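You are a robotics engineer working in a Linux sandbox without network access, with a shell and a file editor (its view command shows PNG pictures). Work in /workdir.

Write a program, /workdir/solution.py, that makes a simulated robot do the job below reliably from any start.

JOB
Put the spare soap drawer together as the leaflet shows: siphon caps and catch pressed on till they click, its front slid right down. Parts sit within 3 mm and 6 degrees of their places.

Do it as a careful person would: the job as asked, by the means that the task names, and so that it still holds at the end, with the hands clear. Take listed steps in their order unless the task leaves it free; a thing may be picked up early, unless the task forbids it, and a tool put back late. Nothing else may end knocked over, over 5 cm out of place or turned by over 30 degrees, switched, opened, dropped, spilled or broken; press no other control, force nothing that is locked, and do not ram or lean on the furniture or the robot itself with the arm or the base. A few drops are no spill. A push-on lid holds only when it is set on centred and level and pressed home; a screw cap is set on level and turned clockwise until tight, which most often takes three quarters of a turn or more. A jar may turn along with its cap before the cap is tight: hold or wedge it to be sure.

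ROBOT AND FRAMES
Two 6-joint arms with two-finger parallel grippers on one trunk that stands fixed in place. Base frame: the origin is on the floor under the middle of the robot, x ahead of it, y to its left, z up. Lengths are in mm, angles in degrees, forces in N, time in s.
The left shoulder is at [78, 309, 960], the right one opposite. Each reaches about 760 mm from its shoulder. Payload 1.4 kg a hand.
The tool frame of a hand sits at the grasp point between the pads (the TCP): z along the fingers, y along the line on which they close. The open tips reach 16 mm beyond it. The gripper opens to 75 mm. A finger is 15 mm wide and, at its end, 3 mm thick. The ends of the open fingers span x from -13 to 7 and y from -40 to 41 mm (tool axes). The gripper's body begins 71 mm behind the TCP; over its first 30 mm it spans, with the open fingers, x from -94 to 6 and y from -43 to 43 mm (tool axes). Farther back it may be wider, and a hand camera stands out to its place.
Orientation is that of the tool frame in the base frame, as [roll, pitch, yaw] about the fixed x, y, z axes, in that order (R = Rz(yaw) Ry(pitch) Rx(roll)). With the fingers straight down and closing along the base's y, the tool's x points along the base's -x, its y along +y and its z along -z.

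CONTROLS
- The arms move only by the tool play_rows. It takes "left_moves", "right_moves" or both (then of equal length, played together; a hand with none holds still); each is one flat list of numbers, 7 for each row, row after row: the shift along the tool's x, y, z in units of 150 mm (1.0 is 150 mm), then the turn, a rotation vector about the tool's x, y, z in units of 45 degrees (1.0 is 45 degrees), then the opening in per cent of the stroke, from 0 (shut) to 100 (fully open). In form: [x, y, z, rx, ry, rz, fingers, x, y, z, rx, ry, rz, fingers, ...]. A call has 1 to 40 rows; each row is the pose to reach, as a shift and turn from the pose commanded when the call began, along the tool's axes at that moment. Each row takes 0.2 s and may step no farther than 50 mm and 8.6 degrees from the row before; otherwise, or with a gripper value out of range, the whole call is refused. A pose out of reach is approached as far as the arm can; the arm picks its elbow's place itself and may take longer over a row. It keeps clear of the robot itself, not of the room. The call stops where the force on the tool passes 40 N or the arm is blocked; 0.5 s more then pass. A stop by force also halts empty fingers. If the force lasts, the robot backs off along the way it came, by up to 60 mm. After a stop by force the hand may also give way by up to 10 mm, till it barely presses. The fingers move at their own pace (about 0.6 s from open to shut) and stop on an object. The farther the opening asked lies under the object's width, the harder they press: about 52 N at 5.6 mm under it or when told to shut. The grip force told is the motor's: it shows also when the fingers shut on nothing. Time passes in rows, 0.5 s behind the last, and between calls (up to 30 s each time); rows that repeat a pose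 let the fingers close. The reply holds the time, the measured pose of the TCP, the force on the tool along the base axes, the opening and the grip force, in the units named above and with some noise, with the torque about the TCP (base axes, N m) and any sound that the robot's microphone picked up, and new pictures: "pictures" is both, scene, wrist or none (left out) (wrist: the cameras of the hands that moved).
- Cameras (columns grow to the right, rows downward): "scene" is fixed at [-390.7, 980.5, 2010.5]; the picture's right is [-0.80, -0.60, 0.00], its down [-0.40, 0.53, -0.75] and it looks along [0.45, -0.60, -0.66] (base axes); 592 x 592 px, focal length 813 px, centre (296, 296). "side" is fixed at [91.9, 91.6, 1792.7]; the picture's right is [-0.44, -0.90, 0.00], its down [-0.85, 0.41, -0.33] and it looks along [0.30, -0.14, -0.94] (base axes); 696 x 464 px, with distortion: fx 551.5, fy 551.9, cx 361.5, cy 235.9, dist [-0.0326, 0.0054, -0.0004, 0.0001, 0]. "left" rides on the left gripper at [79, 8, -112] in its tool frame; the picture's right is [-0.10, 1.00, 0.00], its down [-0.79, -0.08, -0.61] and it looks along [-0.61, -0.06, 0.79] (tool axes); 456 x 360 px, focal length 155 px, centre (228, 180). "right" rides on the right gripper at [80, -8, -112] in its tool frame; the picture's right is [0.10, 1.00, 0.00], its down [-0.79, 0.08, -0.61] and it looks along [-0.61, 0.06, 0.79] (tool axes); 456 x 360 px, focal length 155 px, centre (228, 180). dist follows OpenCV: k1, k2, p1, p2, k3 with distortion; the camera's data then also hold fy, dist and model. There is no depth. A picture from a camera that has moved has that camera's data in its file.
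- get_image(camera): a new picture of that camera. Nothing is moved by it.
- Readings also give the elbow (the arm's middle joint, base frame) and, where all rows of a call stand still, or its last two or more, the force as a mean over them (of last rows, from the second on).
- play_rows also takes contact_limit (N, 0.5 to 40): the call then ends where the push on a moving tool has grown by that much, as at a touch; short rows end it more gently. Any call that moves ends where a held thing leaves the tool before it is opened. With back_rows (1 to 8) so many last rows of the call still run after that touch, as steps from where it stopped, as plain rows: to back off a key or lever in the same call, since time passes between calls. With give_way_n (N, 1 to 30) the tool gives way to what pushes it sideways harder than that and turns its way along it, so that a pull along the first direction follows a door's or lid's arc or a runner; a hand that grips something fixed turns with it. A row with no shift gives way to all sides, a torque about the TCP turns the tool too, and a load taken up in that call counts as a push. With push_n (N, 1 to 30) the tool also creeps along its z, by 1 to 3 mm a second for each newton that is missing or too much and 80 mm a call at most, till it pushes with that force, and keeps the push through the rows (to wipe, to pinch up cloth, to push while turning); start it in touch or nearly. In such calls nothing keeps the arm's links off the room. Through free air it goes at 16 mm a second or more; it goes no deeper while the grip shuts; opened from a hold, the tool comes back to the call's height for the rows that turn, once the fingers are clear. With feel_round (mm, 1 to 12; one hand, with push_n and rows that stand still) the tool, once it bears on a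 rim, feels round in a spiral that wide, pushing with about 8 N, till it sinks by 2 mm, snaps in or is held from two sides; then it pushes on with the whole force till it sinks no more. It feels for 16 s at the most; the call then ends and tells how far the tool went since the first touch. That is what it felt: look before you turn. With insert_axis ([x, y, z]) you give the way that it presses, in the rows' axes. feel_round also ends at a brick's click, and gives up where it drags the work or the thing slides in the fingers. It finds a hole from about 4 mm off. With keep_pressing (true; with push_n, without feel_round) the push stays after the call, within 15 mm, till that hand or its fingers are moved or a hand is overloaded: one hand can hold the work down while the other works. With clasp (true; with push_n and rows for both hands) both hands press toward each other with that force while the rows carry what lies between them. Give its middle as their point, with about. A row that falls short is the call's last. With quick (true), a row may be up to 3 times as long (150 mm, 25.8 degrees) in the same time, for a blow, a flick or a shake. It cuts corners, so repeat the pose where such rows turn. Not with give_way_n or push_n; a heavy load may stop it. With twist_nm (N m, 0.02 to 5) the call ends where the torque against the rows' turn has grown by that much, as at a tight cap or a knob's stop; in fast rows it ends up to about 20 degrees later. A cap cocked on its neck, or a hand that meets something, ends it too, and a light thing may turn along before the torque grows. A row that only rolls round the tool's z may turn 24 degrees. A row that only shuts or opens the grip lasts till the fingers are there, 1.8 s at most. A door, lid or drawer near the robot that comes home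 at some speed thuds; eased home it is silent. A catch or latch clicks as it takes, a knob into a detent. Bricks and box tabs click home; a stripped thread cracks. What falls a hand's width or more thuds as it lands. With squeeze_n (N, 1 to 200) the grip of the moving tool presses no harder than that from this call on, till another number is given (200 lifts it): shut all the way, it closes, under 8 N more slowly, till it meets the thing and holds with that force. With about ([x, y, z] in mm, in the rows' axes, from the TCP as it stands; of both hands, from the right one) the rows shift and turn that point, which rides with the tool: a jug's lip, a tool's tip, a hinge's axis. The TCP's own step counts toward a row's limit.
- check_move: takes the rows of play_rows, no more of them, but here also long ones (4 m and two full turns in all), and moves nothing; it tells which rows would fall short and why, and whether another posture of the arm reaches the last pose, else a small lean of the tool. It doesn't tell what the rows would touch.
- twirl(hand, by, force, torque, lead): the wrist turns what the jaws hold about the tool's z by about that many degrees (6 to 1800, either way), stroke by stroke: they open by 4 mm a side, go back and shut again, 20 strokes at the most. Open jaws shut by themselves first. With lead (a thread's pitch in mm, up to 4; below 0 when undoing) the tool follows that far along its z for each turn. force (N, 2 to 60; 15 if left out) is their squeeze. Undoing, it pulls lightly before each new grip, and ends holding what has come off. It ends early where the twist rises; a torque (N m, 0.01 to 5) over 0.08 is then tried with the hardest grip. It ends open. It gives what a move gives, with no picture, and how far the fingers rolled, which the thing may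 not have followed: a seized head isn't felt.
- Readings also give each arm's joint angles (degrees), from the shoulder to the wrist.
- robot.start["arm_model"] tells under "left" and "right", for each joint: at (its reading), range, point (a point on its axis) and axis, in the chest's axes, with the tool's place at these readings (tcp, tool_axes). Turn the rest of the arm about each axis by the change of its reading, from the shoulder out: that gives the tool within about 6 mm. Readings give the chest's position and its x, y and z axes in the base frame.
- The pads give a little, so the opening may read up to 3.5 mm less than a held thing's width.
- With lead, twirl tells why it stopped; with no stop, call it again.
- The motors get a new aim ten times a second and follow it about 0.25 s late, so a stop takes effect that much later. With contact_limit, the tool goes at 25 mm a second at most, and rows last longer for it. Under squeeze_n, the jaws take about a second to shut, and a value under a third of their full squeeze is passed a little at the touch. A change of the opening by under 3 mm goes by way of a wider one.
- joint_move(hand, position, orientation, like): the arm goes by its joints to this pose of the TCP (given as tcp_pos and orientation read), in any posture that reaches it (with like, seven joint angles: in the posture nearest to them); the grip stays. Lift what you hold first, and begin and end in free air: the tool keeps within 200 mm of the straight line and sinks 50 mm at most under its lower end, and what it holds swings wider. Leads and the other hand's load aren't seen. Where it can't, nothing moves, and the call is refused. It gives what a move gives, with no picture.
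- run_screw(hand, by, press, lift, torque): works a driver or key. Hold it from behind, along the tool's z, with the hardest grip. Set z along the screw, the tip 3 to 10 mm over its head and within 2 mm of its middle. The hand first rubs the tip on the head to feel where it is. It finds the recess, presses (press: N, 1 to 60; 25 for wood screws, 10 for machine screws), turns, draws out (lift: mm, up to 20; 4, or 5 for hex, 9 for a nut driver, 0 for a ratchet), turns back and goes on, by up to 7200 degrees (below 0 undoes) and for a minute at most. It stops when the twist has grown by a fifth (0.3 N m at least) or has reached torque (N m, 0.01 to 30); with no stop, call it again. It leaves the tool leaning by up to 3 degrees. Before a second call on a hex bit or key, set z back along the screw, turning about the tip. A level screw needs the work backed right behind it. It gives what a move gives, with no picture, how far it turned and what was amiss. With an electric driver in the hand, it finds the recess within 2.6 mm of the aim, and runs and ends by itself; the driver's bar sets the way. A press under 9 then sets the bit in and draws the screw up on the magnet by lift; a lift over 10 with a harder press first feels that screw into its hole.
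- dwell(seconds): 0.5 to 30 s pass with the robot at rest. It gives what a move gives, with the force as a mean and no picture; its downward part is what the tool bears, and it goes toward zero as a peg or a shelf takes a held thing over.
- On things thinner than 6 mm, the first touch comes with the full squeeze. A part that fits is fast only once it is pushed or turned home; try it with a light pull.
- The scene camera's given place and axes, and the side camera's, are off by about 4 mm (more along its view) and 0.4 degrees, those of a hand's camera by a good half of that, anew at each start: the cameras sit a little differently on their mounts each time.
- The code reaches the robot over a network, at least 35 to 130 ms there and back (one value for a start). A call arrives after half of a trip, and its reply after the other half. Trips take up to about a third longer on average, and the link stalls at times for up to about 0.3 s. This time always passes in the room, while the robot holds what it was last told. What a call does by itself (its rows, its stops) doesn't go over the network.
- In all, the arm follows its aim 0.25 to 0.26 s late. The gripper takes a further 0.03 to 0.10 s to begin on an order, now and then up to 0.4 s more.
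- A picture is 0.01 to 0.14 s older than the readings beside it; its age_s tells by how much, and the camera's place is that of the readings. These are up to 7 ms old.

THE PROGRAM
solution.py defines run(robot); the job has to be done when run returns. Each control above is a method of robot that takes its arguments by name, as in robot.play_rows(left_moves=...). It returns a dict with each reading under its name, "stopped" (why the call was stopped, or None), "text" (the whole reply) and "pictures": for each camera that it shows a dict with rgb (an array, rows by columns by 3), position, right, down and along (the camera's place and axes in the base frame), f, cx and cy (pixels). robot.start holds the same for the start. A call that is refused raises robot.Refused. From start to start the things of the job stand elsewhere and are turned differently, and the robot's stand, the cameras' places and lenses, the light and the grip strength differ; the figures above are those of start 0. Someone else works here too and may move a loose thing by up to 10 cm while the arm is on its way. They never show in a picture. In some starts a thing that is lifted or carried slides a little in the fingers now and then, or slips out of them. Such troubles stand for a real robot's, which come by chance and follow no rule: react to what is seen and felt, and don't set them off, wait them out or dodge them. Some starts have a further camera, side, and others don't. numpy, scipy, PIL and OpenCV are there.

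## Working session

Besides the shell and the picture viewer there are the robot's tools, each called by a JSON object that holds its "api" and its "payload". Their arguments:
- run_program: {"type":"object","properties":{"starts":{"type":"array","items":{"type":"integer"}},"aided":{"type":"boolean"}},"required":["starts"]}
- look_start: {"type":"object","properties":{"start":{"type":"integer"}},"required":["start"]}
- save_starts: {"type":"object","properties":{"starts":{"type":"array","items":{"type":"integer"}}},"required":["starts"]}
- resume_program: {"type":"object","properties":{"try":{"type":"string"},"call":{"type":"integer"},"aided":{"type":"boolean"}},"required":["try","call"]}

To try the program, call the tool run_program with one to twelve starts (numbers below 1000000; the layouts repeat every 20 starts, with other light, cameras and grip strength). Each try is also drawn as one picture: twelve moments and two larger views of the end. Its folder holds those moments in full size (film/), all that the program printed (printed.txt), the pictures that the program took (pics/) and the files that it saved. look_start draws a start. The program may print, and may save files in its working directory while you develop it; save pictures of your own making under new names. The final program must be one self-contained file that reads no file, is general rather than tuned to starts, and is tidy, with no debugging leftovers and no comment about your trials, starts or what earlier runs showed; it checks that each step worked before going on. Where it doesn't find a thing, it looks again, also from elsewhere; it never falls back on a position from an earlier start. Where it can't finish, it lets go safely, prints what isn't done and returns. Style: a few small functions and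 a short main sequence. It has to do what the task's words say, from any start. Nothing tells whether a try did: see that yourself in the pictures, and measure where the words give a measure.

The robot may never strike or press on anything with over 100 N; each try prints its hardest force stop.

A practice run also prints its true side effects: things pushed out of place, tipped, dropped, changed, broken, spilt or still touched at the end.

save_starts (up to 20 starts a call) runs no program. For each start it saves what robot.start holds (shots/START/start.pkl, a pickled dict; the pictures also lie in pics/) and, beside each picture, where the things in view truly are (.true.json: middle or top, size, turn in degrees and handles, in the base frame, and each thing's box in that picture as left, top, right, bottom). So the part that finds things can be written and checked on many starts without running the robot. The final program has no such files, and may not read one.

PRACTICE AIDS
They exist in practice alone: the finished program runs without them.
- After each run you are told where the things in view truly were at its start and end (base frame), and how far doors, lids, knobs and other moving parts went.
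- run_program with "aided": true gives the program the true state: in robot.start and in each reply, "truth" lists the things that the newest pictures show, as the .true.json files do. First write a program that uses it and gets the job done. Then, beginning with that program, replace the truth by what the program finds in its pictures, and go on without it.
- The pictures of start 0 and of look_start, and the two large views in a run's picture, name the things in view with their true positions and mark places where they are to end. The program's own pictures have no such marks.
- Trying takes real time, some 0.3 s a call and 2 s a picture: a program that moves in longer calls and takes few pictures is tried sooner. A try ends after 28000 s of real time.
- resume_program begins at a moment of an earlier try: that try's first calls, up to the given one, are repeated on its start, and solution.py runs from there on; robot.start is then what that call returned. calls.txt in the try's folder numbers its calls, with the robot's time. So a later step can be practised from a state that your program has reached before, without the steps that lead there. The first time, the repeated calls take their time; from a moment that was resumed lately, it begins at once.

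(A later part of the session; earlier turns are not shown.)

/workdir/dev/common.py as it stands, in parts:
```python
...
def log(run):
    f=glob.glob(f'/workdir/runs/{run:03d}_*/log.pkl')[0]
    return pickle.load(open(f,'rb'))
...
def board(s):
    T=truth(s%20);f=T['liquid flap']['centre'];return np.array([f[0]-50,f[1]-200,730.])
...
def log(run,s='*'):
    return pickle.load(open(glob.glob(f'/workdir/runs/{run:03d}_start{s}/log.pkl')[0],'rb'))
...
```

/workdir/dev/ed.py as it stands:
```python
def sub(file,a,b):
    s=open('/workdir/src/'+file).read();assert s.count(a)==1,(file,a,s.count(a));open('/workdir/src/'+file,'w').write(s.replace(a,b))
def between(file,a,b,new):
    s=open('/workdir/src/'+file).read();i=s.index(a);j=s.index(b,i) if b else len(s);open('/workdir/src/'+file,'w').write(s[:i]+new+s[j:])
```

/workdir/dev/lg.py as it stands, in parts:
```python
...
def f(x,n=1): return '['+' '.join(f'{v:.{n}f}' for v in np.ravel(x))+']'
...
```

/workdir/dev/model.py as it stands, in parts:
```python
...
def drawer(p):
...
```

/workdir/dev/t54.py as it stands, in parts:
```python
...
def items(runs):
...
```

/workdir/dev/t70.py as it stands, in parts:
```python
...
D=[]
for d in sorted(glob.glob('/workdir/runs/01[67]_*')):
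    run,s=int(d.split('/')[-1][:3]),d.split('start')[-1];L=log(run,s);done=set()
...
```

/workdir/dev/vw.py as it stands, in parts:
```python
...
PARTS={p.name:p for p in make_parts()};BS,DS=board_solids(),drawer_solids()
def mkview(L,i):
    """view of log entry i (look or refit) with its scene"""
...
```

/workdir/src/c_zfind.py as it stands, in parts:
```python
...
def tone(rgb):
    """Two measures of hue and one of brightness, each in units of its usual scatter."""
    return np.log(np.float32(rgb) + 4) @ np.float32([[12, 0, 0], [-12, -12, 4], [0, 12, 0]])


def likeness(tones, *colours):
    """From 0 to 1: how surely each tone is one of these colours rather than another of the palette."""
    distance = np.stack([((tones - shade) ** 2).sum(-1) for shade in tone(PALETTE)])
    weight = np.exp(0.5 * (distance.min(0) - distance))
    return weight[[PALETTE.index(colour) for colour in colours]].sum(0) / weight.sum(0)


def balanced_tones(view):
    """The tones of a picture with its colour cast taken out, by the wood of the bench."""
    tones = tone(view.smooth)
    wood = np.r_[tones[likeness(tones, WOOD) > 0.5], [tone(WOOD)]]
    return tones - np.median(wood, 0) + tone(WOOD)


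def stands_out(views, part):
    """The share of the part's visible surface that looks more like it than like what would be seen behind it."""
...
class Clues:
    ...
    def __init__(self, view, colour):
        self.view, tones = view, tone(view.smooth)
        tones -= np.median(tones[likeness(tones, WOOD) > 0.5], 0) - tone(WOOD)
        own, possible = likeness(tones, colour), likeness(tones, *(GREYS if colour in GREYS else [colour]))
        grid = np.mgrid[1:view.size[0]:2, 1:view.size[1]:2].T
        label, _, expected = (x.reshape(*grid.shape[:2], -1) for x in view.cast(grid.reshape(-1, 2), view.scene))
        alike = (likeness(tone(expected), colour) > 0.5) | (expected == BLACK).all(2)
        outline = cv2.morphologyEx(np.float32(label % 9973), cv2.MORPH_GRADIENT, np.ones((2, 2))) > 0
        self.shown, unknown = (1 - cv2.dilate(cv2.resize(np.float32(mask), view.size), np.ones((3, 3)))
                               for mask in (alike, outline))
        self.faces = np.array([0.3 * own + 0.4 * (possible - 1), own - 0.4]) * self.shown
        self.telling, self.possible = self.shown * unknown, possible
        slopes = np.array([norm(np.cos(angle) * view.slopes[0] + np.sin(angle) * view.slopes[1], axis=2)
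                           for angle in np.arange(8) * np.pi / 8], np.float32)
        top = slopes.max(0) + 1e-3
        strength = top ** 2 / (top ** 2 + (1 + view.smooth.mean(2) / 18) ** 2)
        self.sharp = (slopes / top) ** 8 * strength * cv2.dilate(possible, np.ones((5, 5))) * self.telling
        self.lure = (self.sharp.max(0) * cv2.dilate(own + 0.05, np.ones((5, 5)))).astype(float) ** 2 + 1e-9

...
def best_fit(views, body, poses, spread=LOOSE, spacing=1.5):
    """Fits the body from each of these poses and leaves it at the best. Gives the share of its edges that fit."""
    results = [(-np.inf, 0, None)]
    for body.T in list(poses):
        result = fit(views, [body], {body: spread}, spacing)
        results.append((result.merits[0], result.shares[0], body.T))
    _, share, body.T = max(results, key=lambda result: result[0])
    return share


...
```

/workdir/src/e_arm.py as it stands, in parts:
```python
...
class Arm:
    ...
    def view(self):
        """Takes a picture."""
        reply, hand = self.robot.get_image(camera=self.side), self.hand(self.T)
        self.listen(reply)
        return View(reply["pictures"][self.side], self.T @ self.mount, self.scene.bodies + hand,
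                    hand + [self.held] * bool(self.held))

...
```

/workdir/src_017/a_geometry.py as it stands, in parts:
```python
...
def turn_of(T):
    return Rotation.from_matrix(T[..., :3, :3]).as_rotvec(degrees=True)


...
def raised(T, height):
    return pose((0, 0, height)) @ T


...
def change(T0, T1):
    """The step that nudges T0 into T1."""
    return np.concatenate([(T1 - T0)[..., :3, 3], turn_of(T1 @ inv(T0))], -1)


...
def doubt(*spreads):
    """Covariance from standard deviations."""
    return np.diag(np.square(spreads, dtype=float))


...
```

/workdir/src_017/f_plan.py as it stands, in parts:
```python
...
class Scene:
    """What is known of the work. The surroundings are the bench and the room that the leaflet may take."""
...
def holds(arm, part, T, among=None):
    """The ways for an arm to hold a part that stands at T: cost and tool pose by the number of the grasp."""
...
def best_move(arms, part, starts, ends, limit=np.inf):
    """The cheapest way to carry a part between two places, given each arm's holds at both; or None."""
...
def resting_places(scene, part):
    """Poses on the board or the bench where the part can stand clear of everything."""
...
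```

```bash
cd /workdir/dev; python - <<'E'
from ed import *
sub('c_zfind.py','FRAC *','0.3 *')
sub('c_zfind.py','''def balanced_tones(view):''','''@functools.lru_cache(3)
def balanced_tones(view):''')
sub('c_zfind.py','''        self.view, tones = view, tone(view.smooth)
        tones -= np.median(tones[likeness(tones, WOOD) > 0.5], 0) - tone(WOOD)
''','''        self.view, tones = view, balanced_tones(view)
''')
sub('c_zfind.py','''        result = fit(views, [body], {body: spread}, spacing)
        results.append((result.merits[0], result.shares[0], body.T))
''','''        (share,), (merit,), _ = fit(views, [body], {body: spread}, spacing)
        phantom = isinstance(body, Part) and stands_out(views, body) < 0.4
        results.append((-1e6, 0, body.T) if phantom or not share else (merit, share, body.T))
''')
E
cat > t71.py <<'E'
from h import *
from lg import f
import collections
D=collections.defaultdict(list)
for d in sorted(glob.glob('/workdir/runs/01[567]_*')):
    run,s=int(d.split('/')[-1][:3]),d.split('start')[-1];L=log(run,s)
    for i,e in enumerate(L):
        if e['kind']=='plan': n=e['name']
        if e['kind']=='shut': w=e['width'];tz=e['T'][2,0]
        if e['kind']=='stop': st=e
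        if e['kind']=='seated':
            D[n].append(e['off'])
            if n=='catch':
                tr=[x for x in L[i-1]['truth'] if x['name']=='release catch'] if L[i-1]['truth'] else []
                dr=[x for x in L[i-1]['truth'] if x['name']=='spare soap drawer'] if L[i-1]['truth'] else []
                print(run,s,i,'w',w,f(tz),'off',f(e['off']),'gap',f(st['gap']),[(x['yaw'],x['tilt']) for x in tr+dr])
for n,x in D.items(): x=np.array(x);print(n,len(x),'mean',f(x.mean(0)),'max',f(abs(x).max(0)),'zrange',f([x[:,2].min(),x[:,2].max()]))
E
python t71.py
```

```text
15 1001 938 w 16.8 [-0.2] off [-0.7 0.1 0.0 -0.3 -0.2 0.1] gap [-0.5 0.4 -3.4 -0.2 0.0 -0.2] [(-90.0, 0), (-90.0, 0)]
15 1005 596 w 17.0 [-0.5] off [0.0 0.1 0.1 -0.3 -0.2 -0.1] gap [0.1 -0.6 -1.3 -0.2 0.0 -0.0] [(-91.0, 0), (-90.0, 0)]
15 1006 575 w 17.1 [-0.5] off [-0.5 -0.0 0.0 -0.5 -0.1 -0.2] gap [-0.1 0.5 0.4 0.1 0.1 -0.0] [(-91.0, 0), (-90.0, 0)]
15 1009 505 w 17.0 [-0.3] off [-0.3 0.3 0.2 -0.1 -0.0 -0.1] gap [0.9 1.4 -3.9 0.3 -0.1 0.0] [(18.0, 42), (-90.0, 0)]
15 1011 505 w 40.1 [-0.3] off [0.6 0.1 0.6 -0.3 0.2 0.3] gap [2.5 -1.2 -6.2 -0.1 -0.5 0.0] [(-87.0, 0), (-90.0, 0)]
15 1012 723 w 17.0 [-0.3] off [-0.7 0.2 -0.4 -0.2 -0.0 0.1] gap [-0.1 0.7 -2.4 0.3 0.1 0.1] [(-90.0, 0), (-90.0, 0)]
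15 1013 728 w 17.0 [-0.1] off [-1.0 -0.2 0.1 0.3 -0.3 -0.1] gap [0.3 -0.5 -1.9 -0.2 -0.0 -0.1] [(-91.0, 0), (-90.0, 0)]
15 1014 519 w 16.8 [-0.3] off [0.1 0.0 -0.1 -0.4 -0.0 0.1] gap [-0.1 -0.5 0.5 -0.2 -0.0 -0.0] [(-91.0, 0), (-90.0, 0)]
15 1015 472 w 16.9 [-0.1] off [-0.5 0.4 -0.3 -0.1 -0.2 -0.3] gap [-0.2 0.2 -0.7 -0.1 0.1 -0.1] [(-92.0, 0), (-90.0, 0)]
16 1002 514 w 17.0 [-0.1] off [0.3 -0.1 0.0 0.4 0.1 -0.0] gap [0.0 0.7 -3.1 0.1 -0.0 0.0] [(-89.0, 0), (-90.0, 0)]
16 1004 632 w 17.1 [-0.3] off [-0.0 0.3 -0.5 -0.5 0.1 0.1] gap [-0.1 1.5 -2.2 0.5 -0.1 -0.0] [(-90.0, 0), (-90.0, 0)]
16 1007 610 w 17.0 [-0.3] off [-0.2 -0.3 0.3 -0.2 -0.0 -0.1] gap [-0.3 -2.0 -0.9 -0.5 -0.0 0.0] [(-91.0, 0), (-90.0, 0)]
16 1009 592 w 17.2 [-0.3] off [0.0 -0.1 0.1 0.0 -0.0 0.1] gap [0.9 1.1 -0.4 0.4 -0.2 -0.1] [(-90.0, 0), (-90.0, 0)]
17 1003 584 w 16.9 [-0.1] off [0.4 0.1 0.0 -0.1 0.0 0.0] gap [-0.1 -0.9 -0.1 -0.0 0.0 0.0] [(-89.0, 0), (-90.0, 0)]
17 1008 534 w 16.9 [-0.3] off [0.1 -0.0 0.1 0.3 0.0 0.1] gap [-1.1 1.7 -2.0 0.4 0.1 -0.0] [(-89.0, 0), (-90.0, 0)]
17 1011 568 w 39.8 [-0.2] off [1.0 -0.3 0.6 -0.2 0.2 0.2] gap [1.4 -0.5 -0.9 -0.1 -0.5 -0.1] [(-84.0, 0), (-90.0, 0)]
17 1016 595 w 16.8 [-0.2] off [-0.5 -0.4 0.3 -0.2 -0.0 -0.5] gap [0.4 -2.0 -1.0 -0.4 0.0 0.1] [(-93.0, 0), (-90.0, 0)]
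17 1017 545 w 17.0 [-0.3] off [-0.4 -0.2 0.0 -0.1 0.2 -0.0] gap [0.1 -1.8 -0.4 -0.3 -0.0 0.1] [(-91.0, 0), (-90.0, 0)]
17 1018 538 w 16.9 [-0.2] off [-0.2 0.1 0.7 0.4 -0.1 -0.2] gap [-0.7 -0.4 -2.0 -0.1 0.1 0.1] [(-91.0, 0), (-90.0, 0)]
17 1019 773 w 17.1 [-0.1] off [0.3 0.1 0.4 0.2 0.0 -0.1] gap [0.1 0.2 -2.0 -0.1 0.1 -0.0] [(-90.0, 0), (-90.0, 0)]
17 1021 1013 w 16.7 [-0.3] off [-0.1 -0.1 0.1 0.0 -0.0 -0.1] gap [0.4 1.5 -0.7 0.3 -0.2 -0.2] [(-90.0, 0), (-90.0, 0)]
17 1025 657 w 16.8 [-0.5] off [0.2 -0.3 0.1 -0.2 -0.0 -0.0] gap [0.4 -1.2 -1.2 -0.5 -0.0 0.1] [(-89.0, 0), (-90.0, 0)]
green cap 26 mean [0.1 -0.1 0.1 -0.0 0.3 -0.0] max [0.4 0.6 0.4 0.4 0.7 0.1] zrange [-0.3 0.4]
blue cap 25 mean [0.1 -0.2 0.1 0.0 0.2 0.0] max [0.4 0.8 0.3 0.5 0.4 0.0] zrange [-0.1 0.3]
cover 23 mean [0.2 0.0 -0.1 0.0 -0.1 0.1] max [0.9 1.2 1.0 0.5 0.7 0.9] zrange [-0.7 1.0]
comb 22 mean [0.1 -0.3 0.0 0.1 0.2 0.0] max [0.2 0.9 0.1 0.9 0.3 0.4] zrange [-0.1 0.1]
flap 23 mean [0.1 -0.0 0.1 -0.1 0.0 -0.2] max [0.2 1.6 0.3 1.4 0.2 0.6] zrange [-0.1 0.3]
catch 22 mean [-0.1 -0.0 0.1 -0.1 -0.0 -0.0] max [1.0 0.4 0.7 0.5 0.3 0.5] zrange [-0.5 0.7]
front 21 mean [-0.3 0.3 0.7 0.2 -0.3 0.0] max [1.4 1.5 1.4 0.9 0.7 0.3] zrange [-0.3 1.4]
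```

```bash
cd /workdir/dev; cat > t72.py <<'E'
from vw import *
from lg import f
import collections
D=collections.defaultdict(list)
for d in sorted(glob.glob('/workdir/runs/01[67]_*')):
    run,s=int(d.split('/')[-1][:3]),d.split('start')[-1];L=log(run,s)
    for i,e in enumerate(L):
        if e['kind']=='seated':
            v=mkview(L,i-1);n=L[i-1]['part'];b=v.named[n];seat=v.scene[1].T@PARTS[n].seat;r=[]
            for dz in (0,-4,-9):
                sh=best_fit([v],b,[raised(seat,dz),raised(seat,dz+6)],doubt(1,1,3,1,1,1));r+=[change(seat,b.T)[2],sh]
            D[n].append(r)
for n,x in D.items(): x=np.array(x);print(n,len(x),'min',f(x.min(0),2),'max',f(x.max(0),2),'med',f(np.median(x,0),2))
E
python t72.py; python t50.py 10,11,19,13
```

```text
green cap 15 min [-0.26 0.59 -1.46 0.62 -1.66 0.58] max [2.61 0.88 1.18 0.88 0.37 0.88] med [0.91 0.77 0.24 0.76 -0.45 0.75]
blue cap 14 min [0.06 0.55 -1.87 0.63 -2.65 0.44] max [3.83 0.88 2.18 0.91 0.10 0.88] med [1.44 0.81 1.29 0.79 -0.47 0.76]
cover 13 min [-1.16 0.70 -3.03 0.67 -2.77 0.59] max [3.12 0.93 2.09 0.89 2.71 0.92] med [0.38 0.81 0.17 0.83 -0.78 0.81]
comb 13 min [-0.02 0.71 1.14 0.75 -8.59 0.73] max [5.48 0.87 2.53 0.89 -1.90 0.89] med [3.91 0.84 1.89 0.82 -3.00 0.80]
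flap 13 min [-0.14 0.67 -2.11 0.66 -9.94 0.64] max [5.61 0.86 2.21 0.86 -1.35 0.84] med [3.61 0.75 1.70 0.77 -3.06 0.80]
catch 13 min [-0.88 0.68 -1.17 0.68 -2.12 0.63] max [3.14 0.95 2.04 0.93 1.40 0.93] med [1.35 0.86 1.07 0.83 -0.19 0.81]
front 13 min [0.41 0.67 -0.33 0.68 -1.56 0.70] max [5.94 0.79 5.28 0.80 5.59 0.78] med [1.18 0.77 1.32 0.76 0.70 0.76]
10 cover r20 w29 z[0.3 0.6 -0.7] cam[384 85 777] | flap r11 52
11 cover l5 w5 z[0.0 -0.2 -1.0] cam[247 409 852] | catch l9 | front r7 >[89 -382] 29
19 cover l9 w5 z[0.0 -0.3 -0.9] cam[324 237 845] 17
13 cover l13 w5 z[0.3 -0.6 -0.8] cam[446 413 783] >[-148 -182] | cover r4 | flap l8 | catch r3 >[-145 69] | catch l8 53
```

```bash
cd /workdir/dev; python - <<'E'
from h import *
from lg import f
import collections
D=collections.defaultdict(list)
for d in sorted(glob.glob('/workdir/runs/01[4567]_*')):
    run,s=int(d.split('/')[-1][:3]),d.split('start')[-1];L=log(run,s)
    for i,e in enumerate(L):
        if e['kind']=='plan': n=e['name'];D[n].append([f'{run}/{s}'])
        if e['kind']=='stop': D[n][-1].append(round(float(e['left']),1))
for n,x in D.items():
    print(n,'single',sorted(y[1] for y in x if len(y)==2));print('   ',[y for y in x if len(y)>2])
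E
```

```text
green cap single [-3.6, -3.4, -3.3, -3.1, -2.8, -2.6, -2.4, -2.2, -2.2, -1.5, -1.2, -1.0, -0.9, -0.8, -0.7, -0.7, -0.6, -0.6, -0.5, -0.4, -0.3, -0.0, 0.0, 0.3, 0.4, 0.4, 0.5, 0.6, 0.8, 2.5, 26.4]
    []
blue cap single [-3.7, -3.5, -2.9, -2.2, -2.1, -2.0, -2.0, -1.9, -1.8, -1.8, -1.7, -1.5, -1.4, -1.2, -1.1, -1.0, -0.8, -0.5, -0.5, -0.5, -0.3, -0.2, -0.0, 0.1, 0.2, 0.2, 0.3, 0.3]
    [['17/1011', 31.9, 32.2, -0.9]]
cover single [-4.3, -4.1, -2.9, -2.9, -2.9, -2.4, -2.3, -2.3, -1.8, -1.2, -1.1, -1.1, -0.7, -0.5, 0.0, -0.0, 0.1]
    [['14/170', 7.2, -1.4], ['14/40', 13.1, -2.1], ['14/43', 5.8, 1.4], ['15/1005', 4.3, -4.6], ['15/1006', 4.9, -3.4], ['15/1007', 11.1, 1.4], ['16/1009', 8.1, -0.4], ['17/1008', 7.4, -0.8], ['17/1010', 29.8, 29.4, 29.8, 8.7], ['17/1019', 7.9, -0.3], ['17/1025', 7.0, -0.7]]
comb single [-2.5, -1.7, -1.6, -1.4, -1.3, -1.1, -0.9, -0.9, -0.9, -0.7, -0.6, -0.6, -0.5, -0.4, -0.2, -0.2, -0.1, 0.1, 0.2, 0.4, 0.5, 1.5, 1.5]
    [['14/170', 48.1, 48.8, -2.8], ['14/43', 51.0, -0.7], ['15/1014', 48.6, -2.2]]
flap single [-4.7, -2.6, -2.6, -2.4, -2.4, -2.3, -2.2, -1.9, -1.8, -1.5, -1.2, -1.1, -1.0, -1.0, -0.9, -0.7, -0.6, -0.6, -0.5, -0.5, -0.1, -0.1, 0.1, 0.4, 0.4, 0.8, 0.9]
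    [['17/1021', 6.8, 6.3, 7.2, 7.3, 6.2, 7.0, 57.0, 7.1]]
catch single [-6.2, -3.9, -3.4, -3.1, -2.4, -2.2, -2.0, -2.0, -1.9, -1.4, -1.3, -1.2, -1.0, -0.9, -0.9, -0.7, -0.7, -0.7, -0.4, -0.4, -0.3, -0.1, 0.4, 0.5]
    [['14/40', 4.7, 4.2, -6.5], ['15/1001', 9.4, 9.3, 9.9, 9.4, 14.9, 13.9, 14.1, 14.0, 14.0, 14.1, 14.0, 14.8, 14.0, 14.3], ['17/1018', 7.7, -2.0]]
front single [-1.3, -1.2, -0.6, -0.4, -0.0, 0.1, 0.2, 0.3, 0.4, 0.5, 0.5, 0.5, 0.7, 0.7, 1.0, 1.1, 1.2, 1.2, 1.3, 1.4, 1.9, 2.1, 2.9]
    [['16/1004', 54.6, 0.9], ['17/1008', 54.7, 0.1]]
```

```bash
cd /workdir/dev; cat > t73.py <<'E'
from h import *
from lg import f
class R: pass
Arm.reaches=lambda *a:True
run,s,idx=map(int,sys.argv[1:4]);name=sys.argv[4]
L=log(run,s);r=R();r.start=L[0]['start'];sc=Scene();arms=[Arm(r,k,sc) for k in('right','left')]
e=[x for x in L[:idx] if 'poses' in x][-1];P=dict(e['poses'][2:9])
sc.board.T=sc.surroundings.T=e['poses'][0][1];sc.drawer.T=e['poses'][1][1]
for p in sc.parts: p.T=P[p.name]
for a in arms: a.error=[x for x in L[:idx] if x.get('side')==a.side][-1]['error']
part=[p for p in sc.parts if p.name==name][0];print(f(sc.board.T[:3,3]),f(part.T[:3,3]),f(turn_of(part.T)))
if __name__=='__main__':
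    starts,ends=([holds(arm,part,T) for arm in arms] for T in(part.T,sc.drawer.T@part.seat))
    for w in starts+ends: print(len(w),sorted(round(float(c),1) for c,_ in w.values())[:5])
    useful=sorted(set().union(*starts,*ends));t=time.time()
    PL=list(resting_places(sc,part));print(len(PL),time.time()-t)
    for T in PL[:int(sys.argv[5])]:
        if abs(T[1,3])>250: continue
        stops=[holds(arm,part,T,useful) for arm in arms];a=best_move(arms,part,starts,stops);b=best_move(arms,part,stops,ends)
        print(f(T[:3,3],0),f(turn_of(T)[2],0),a and (a.arm.side,round(a.cost)),b and (b.arm.side,round(b.cost)))
    print(time.time()-t)
E
python t73.py 17 1010 200 cover 150; python t73.py 17 1000 230 'blue cap' 0;  python t73.py 17 1033 98 'green cap' 0
```

```text
[433.3 -132.7 729.6] [430.4 212.8 726.1] [-7.7 -2.0 -22.5]
2 [9.0, 9.8]
66 [1.6, 1.8, 2.4, 2.6, 2.8]
53 [1.9, 2.3, 2.3, 2.6, 2.7]
0 []
1113 7.0054099559783936
[284 239 720] [76] ('left', 4) None
[297 225 720] [73] ('left', 4) None
[285 -145 720] [-91] ('left', 6) ('right', 4)
[549 232 720] [-40] ('left', 6) None
9.916375398635864
[485.0 -74.3 729.6] [530.7 -281.3 739.8] [-62.6 -84.1 99.0]
7 [2.5, 3.2, 3.2, 3.3, 3.8]
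0 []
36 [2.1, 2.5, 2.9, 2.9, 3.0]
9 [5.4, 6.2, 6.9, 6.9, 7.7]
2924 6.327243089675903
6.327284574508667
[433.6 -72.4 730.2] [477.0 -268.3 737.0] [84.4 -44.2 78.7]
1 [5.7]
0 []
36 [2.0, 2.5, 2.6, 2.8, 2.8]
27 [2.7, 3.5, 3.6, 4.3, 4.3]
2550 8.225366830825806
8.225414752960205
```

```bash
cd /workdir/dev; cat t53.py; python lg.py 17 | grep -E '==|G[0-9]' | cut -c1-200; python lg.py 16 | grep -E '==|G[0-9]' | cut -c1-200
```

```text
from t52 import *
for run in map(int,sys.argv[1].split(',')):
  for d in sorted(glob.glob(f'/workdir/runs/{run:03d}_*')):
    s=int(d.split('start')[-1]);L=log(run,s);O=board(s);last=None
    for i,e in enumerate(L):
        if e['kind']=='refit' and e.get('truth'):
            t=[t for t in e['truth'] if t['name']==TN[e['part']]]
            if not t: continue
            t=t[0];B=e['poses'][0][1][:3,3];c=t['centre']-O+B
            if L[i-1]['kind']!='grip': name,pick,tp=e['part'],c,t;continue
            g=L[i-1];T=g['T'];loc=apply(inv(T),c)
            if norm(loc-last)>2.8 or abs(t['tilt']-tp['tilt'])>3.5 and tp['tilt']<3: print(s,i,name[:5],'first' if first else 'later',round(e['t']-t0),'d',f(loc-last),'g',f(-T[2,:3]),'tilt',tp['tilt'],t['tilt'],'w',g['width'],'est',f(g['slip'][[0,2,4]]))
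            last=loc;first=False;tp=t
        if e['kind']=='shut': last=apply(inv(e['T']),pick);first=True;t0=e['t']
== start 1000 t 395 cpu 133
== start 1003 t 891 cpu 146
== start 1008 t 859 cpu 144
== start 1010 t 1142 cpu 266
== start 1011 t 931 cpu 134
== start 1016 t 978 cpu 153
== start 1017 t 840 cpu 126
== start 1018 t 813 cpu 124
== start 1019 t 1219 cpu 236
== start 1021 t 1523 cpu 177
#201 cover r8 STOP: G236[-0.2 4.6 -3.1]
#254 cover r4: G282[1.8 7.2 2.7] s323:-1.2
== start 1025 t 994 cpu 145
== start 1033 t 210 cpu 105
== start 1002 t 908 cpu 145
== start 1004 t 999 cpu 183
#636 front r5: r668:0.55 G677[-1.5 5.8 -1.5] s693:54.6 s732:0.9
== start 1007 t 950 cpu 154
== start 1009 t 938 cpu 162
```

```bash
cd /workdir/dev; python t53.py 12,13,14,15,16,17 2>&1 | cut -c1-150 | tail -60
```

```text
108 133 blue  first 8 d [0.7 0.2 -2.8] g [0.1 0.0 1.0] tilt 0 1 w 10.9 est [-0.2 -0.3 0.1]
108 249 cover first 12 d [2.2 -0.1 -4.2] g [0.1 -0.0 1.0] tilt 0 1 w 5.0 est [0.8 -0.5 0.3]
23 58 green first 9 d [0.8 0.5 -3.2] g [0.2 0.0 1.0] tilt 0 1 w 10.8 est [-1.5 0.1 -1.0]
23 282 cover first 12 d [0.7 1.9 -2.2] g [-0.1 0.1 1.0] tilt 0 5 w 5.1 est [-0.1 -0.9 0.1]
23 370 cover first 14 d [1.8 -2.0 -2.7] g [0.1 0.1 1.0] tilt 0 4 w 4.9 est [1.4 -0.6 0.5]
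36 141 blue  first 8 d [1.2 -2.0 -2.3] g [0.1 -0.0 1.0] tilt 0 0 w 10.6 est [-0.8 -0.3 -0.3]
170 137 blue  first 8 d [1.6 -0.3 -2.9] g [0.2 -0.0 1.0] tilt 0 0 w 10.5 est [1.3 -3.9 -0.6]
40 224 cover first 9 d [2.9 -0.9 3.2] g [0.7 -0.0 0.7] tilt 7 3 w 5.2 est [1.3 1.2 -1.2]
40 275 cover later 72 d [4.6 0.6 4.4] g [0.7 0.0 0.7] tilt 3 1 w 5.0 est [6.9 6.2 -1.1]
40 572 catch first 8 d [-2.4 2.3 0.7] g [0.2 0.0 1.0] tilt 0 1 w 17.1 est [-3.9 2.5 0.0]
1001 264 cover first 9 d [0.0 -0.5 6.0] g [0.1 0.0 1.0] tilt 0 6 w 5.0 est [-1.9 5.4 -5.5]
1001 533 catch first 11 d [1.8 3.9 -1.2] g [0.2 0.0 1.0] tilt 0 2 w 16.7 est [3.6 -4.8 4.9]
1002 53 green first 9 d [-1.0 0.3 -2.7] g [0.1 0.0 1.0] tilt 0 1 w 10.8 est [0.1 -0.1 0.1]
1005 227 cover first 9 d [0.0 3.0 -0.7] g [0.1 -0.0 1.0] tilt 0 1 w 4.8 est [0.5 0.1 0.1]
1005 279 cover first 12 d [-3.6 1.7 -0.0] g [0.3 -0.0 0.9] tilt 0 1 w 5.0 est [-0.4 -0.8 0.4]
1006 60 green first 9 d [0.7 -1.0 3.3] g [0.5 0.0 0.9] tilt 0 6 w 10.5 est [-4.5 7.0 -7.4]
1006 146 blue  first 8 d [-0.1 -1.0 -3.4] g [0.2 0.0 1.0] tilt 0 0 w 10.8 est [-1.1 -0.4 -0.3]
1007 338 cover first 13 d [3.2 -3.5 3.5] g [0.1 -0.0 1.0] tilt 0 2 w 5.1 est [2.1 -0.4 -2.2]
1009 453 catch later 18 d [0.1 -0.1 -0.4] g [0.2 -0.0 1.0] tilt 0 8 w 17.0 est [0.3 0.4 11.1]
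1012 145 blue  first 8 d [-0.2 -2.0 -2.0] g [0.2 -0.0 1.0] tilt 0 0 w 10.8 est [0.4 0.2 0.1]
1013 146 blue  first 8 d [1.6 -0.2 -2.7] g [0.2 0.0 1.0] tilt 0 1 w 10.4 est [-0.4 -0.3 -0.0]
1013 304 cover first 10 d [0.1 -0.1 7.9] g [0.1 -0.0 1.0] tilt 0 6 w 5.2 est [-1.7 6.5 -6.0]
1013 353 cover first 11 d [4.9 0.1 4.2] g [0.7 0.0 0.7] tilt 0 4 w 5.1 est [3.6 5.9 -6.0]
1013 638 catch first 11 d [-0.7 -3.3 3.1] g [0.1 -0.0 1.0] tilt 0 0 w 40.0 est [-0.2 2.6 4.6]
1002 58 green first 9 d [-0.1 0.8 -2.1] g [0.1 0.0 1.0] tilt 0 5 w 10.6 est [0.1 0.1 0.0]
1004 152 blue  first 8 d [1.5 -0.1 -2.7] g [0.1 0.0 1.0] tilt 0 1 w 10.6 est [-0.4 -0.3 0.3]
1004 668 front first 7 d [0.5 -0.7 5.9] g [0.1 0.0 1.0] tilt 0 2 w 15.2 est [-1.3 0.8 -1.0]
1007 66 green first 8 d [-1.6 -0.3 -2.4] g [0.4 -0.0 0.9] tilt 0 1 w 10.4 est [0.7 -0.0 0.1]
1007 252 cover first 9 d [-0.4 -3.6 0.8] g [0.1 -0.0 1.0] tilt 11 1 w 5.2 est [0.0 0.7 -0.0]
1003 248 cover first 9 d [0.1 3.2 -1.7] g [-0.2 0.0 1.0] tilt 0 1 w 5.2 est [0.0 -0.3 0.1]
1003 302 cover first 11 d [1.1 -3.1 -0.3] g [0.1 -0.0 1.0] tilt 0 1 w 4.9 est [1.2 -0.1 -0.1]
1008 499 catch first 9 d [1.6 2.7 -2.5] g [0.3 -0.0 0.9] tilt 0 0 w 16.9 est [-1.5 0.5 0.2]
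1010 148 blue  first 8 d [0.1 0.5 -3.0] g [0.2 -0.0 1.0] tilt 0 1 w 10.6 est [0.5 -0.5 0.4]
1010 247 cover first 9 d [-0.3 -4.4 -1.6] g [0.8 -0.0 0.6] tilt 8 0 w 28.7 est [0.8 -3.7 -0.6]
1010 393 cover later 180 d [0.7 0.3 -0.2] g [0.7 0.1 0.7] tilt 1 9 w 28.7 est [-0.2 -1.6 -1.1]
1011 534 catch first 9 d [-2.7 0.6 -2.1] g [0.2 0.0 1.0] tilt 0 1 w 39.8 est [-1.1 0.3 0.0]
1016 296 cover first 11 d [-1.7 -1.6 -2.0] g [0.1 -0.0 1.0] tilt 0 1 w 4.8 est [-0.2 0.3 -0.2]
1017 511 catch first 9 d [-2.7 -0.3 -2.2] g [0.4 -0.0 0.9] tilt 0 1 w 17.0 est [-0.2 0.1 0.1]
1018 144 blue  first 8 d [1.2 0.5 -3.0] g [0.1 0.0 1.0] tilt 0 1 w 10.8 est [0.7 -0.3 0.3]
1019 730 catch first 10 d [0.6 0.6 -3.3] g [0.1 -0.0 1.0] tilt 0 2 w 17.1 est [0.2 -0.2 0.2]
1021 283 cover first 10 d [0.4 2.3 9.7] g [0.1 0.0 1.0] tilt 0 2 w 5.0 est [1.8 7.2 2.7]
1021 454 flap first 8 d [1.5 -0.2 5.1] g [0.2 -0.0 1.0] tilt 0 1 w 2.3 est [-0.7 0.1 -0.1]
1025 241 cover first 9 d [-0.7 3.1 0.8] g [0.1 -0.0 1.0] tilt 0 0 w 5.0 est [0.7 -0.2 -0.1]
1025 543 flap later 19 d [-2.0 -1.0 -1.8] g [0.2 0.0 1.0] tilt 0 0 w 2.4 est [0.0 -0.0 -0.0]
```

```bash
cd /workdir/dev; ls ../runs/017_start1019/pics | head; python lg.py 17 1019 1 0 60 | cut -c1-900; python vw.py 17 2 360 2 1019:9,11,13,15
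```

```text
000_left.json
000_left.png
000_right.json
000_right.png
000_scene.json
000_scene.png
000_side.json
000_side.png
002_right.json
002_right.png
== start 1019 t 1219 cpu 236
 <2 board 0.58> <4 board 0.61> <6 board 0.56> <8 board 0.64> L9[0.7 0.6][3.4 0.1 2.9] L11[0.7 0.8][-2.5 2.8 0.5] L13[0.8 0.5][0.7 1.0 -0.9] L15[0.5 0.6][-5.2 0.2 -0.7]!6 F16green:0.69 F17blue :0.65 F18cover:0.00 F19catch:0.86 F20front:0.80 L24[0.5 0.9][-0.4 5.9 3.5] L26[0.6 0.9][1.4 -1.0 -1.0] L28[0.9 0.7][0.3 2.6 -2.3] F29cover:0.71t15
#32 green r4: L35[0.8 0.7][0.3 1.1 1.3] r36:0.63 L46[1.0 1.0][0.0 0.0 0.0] r47:0.79 U58[1.1 0.1 0.4] w10.8
```

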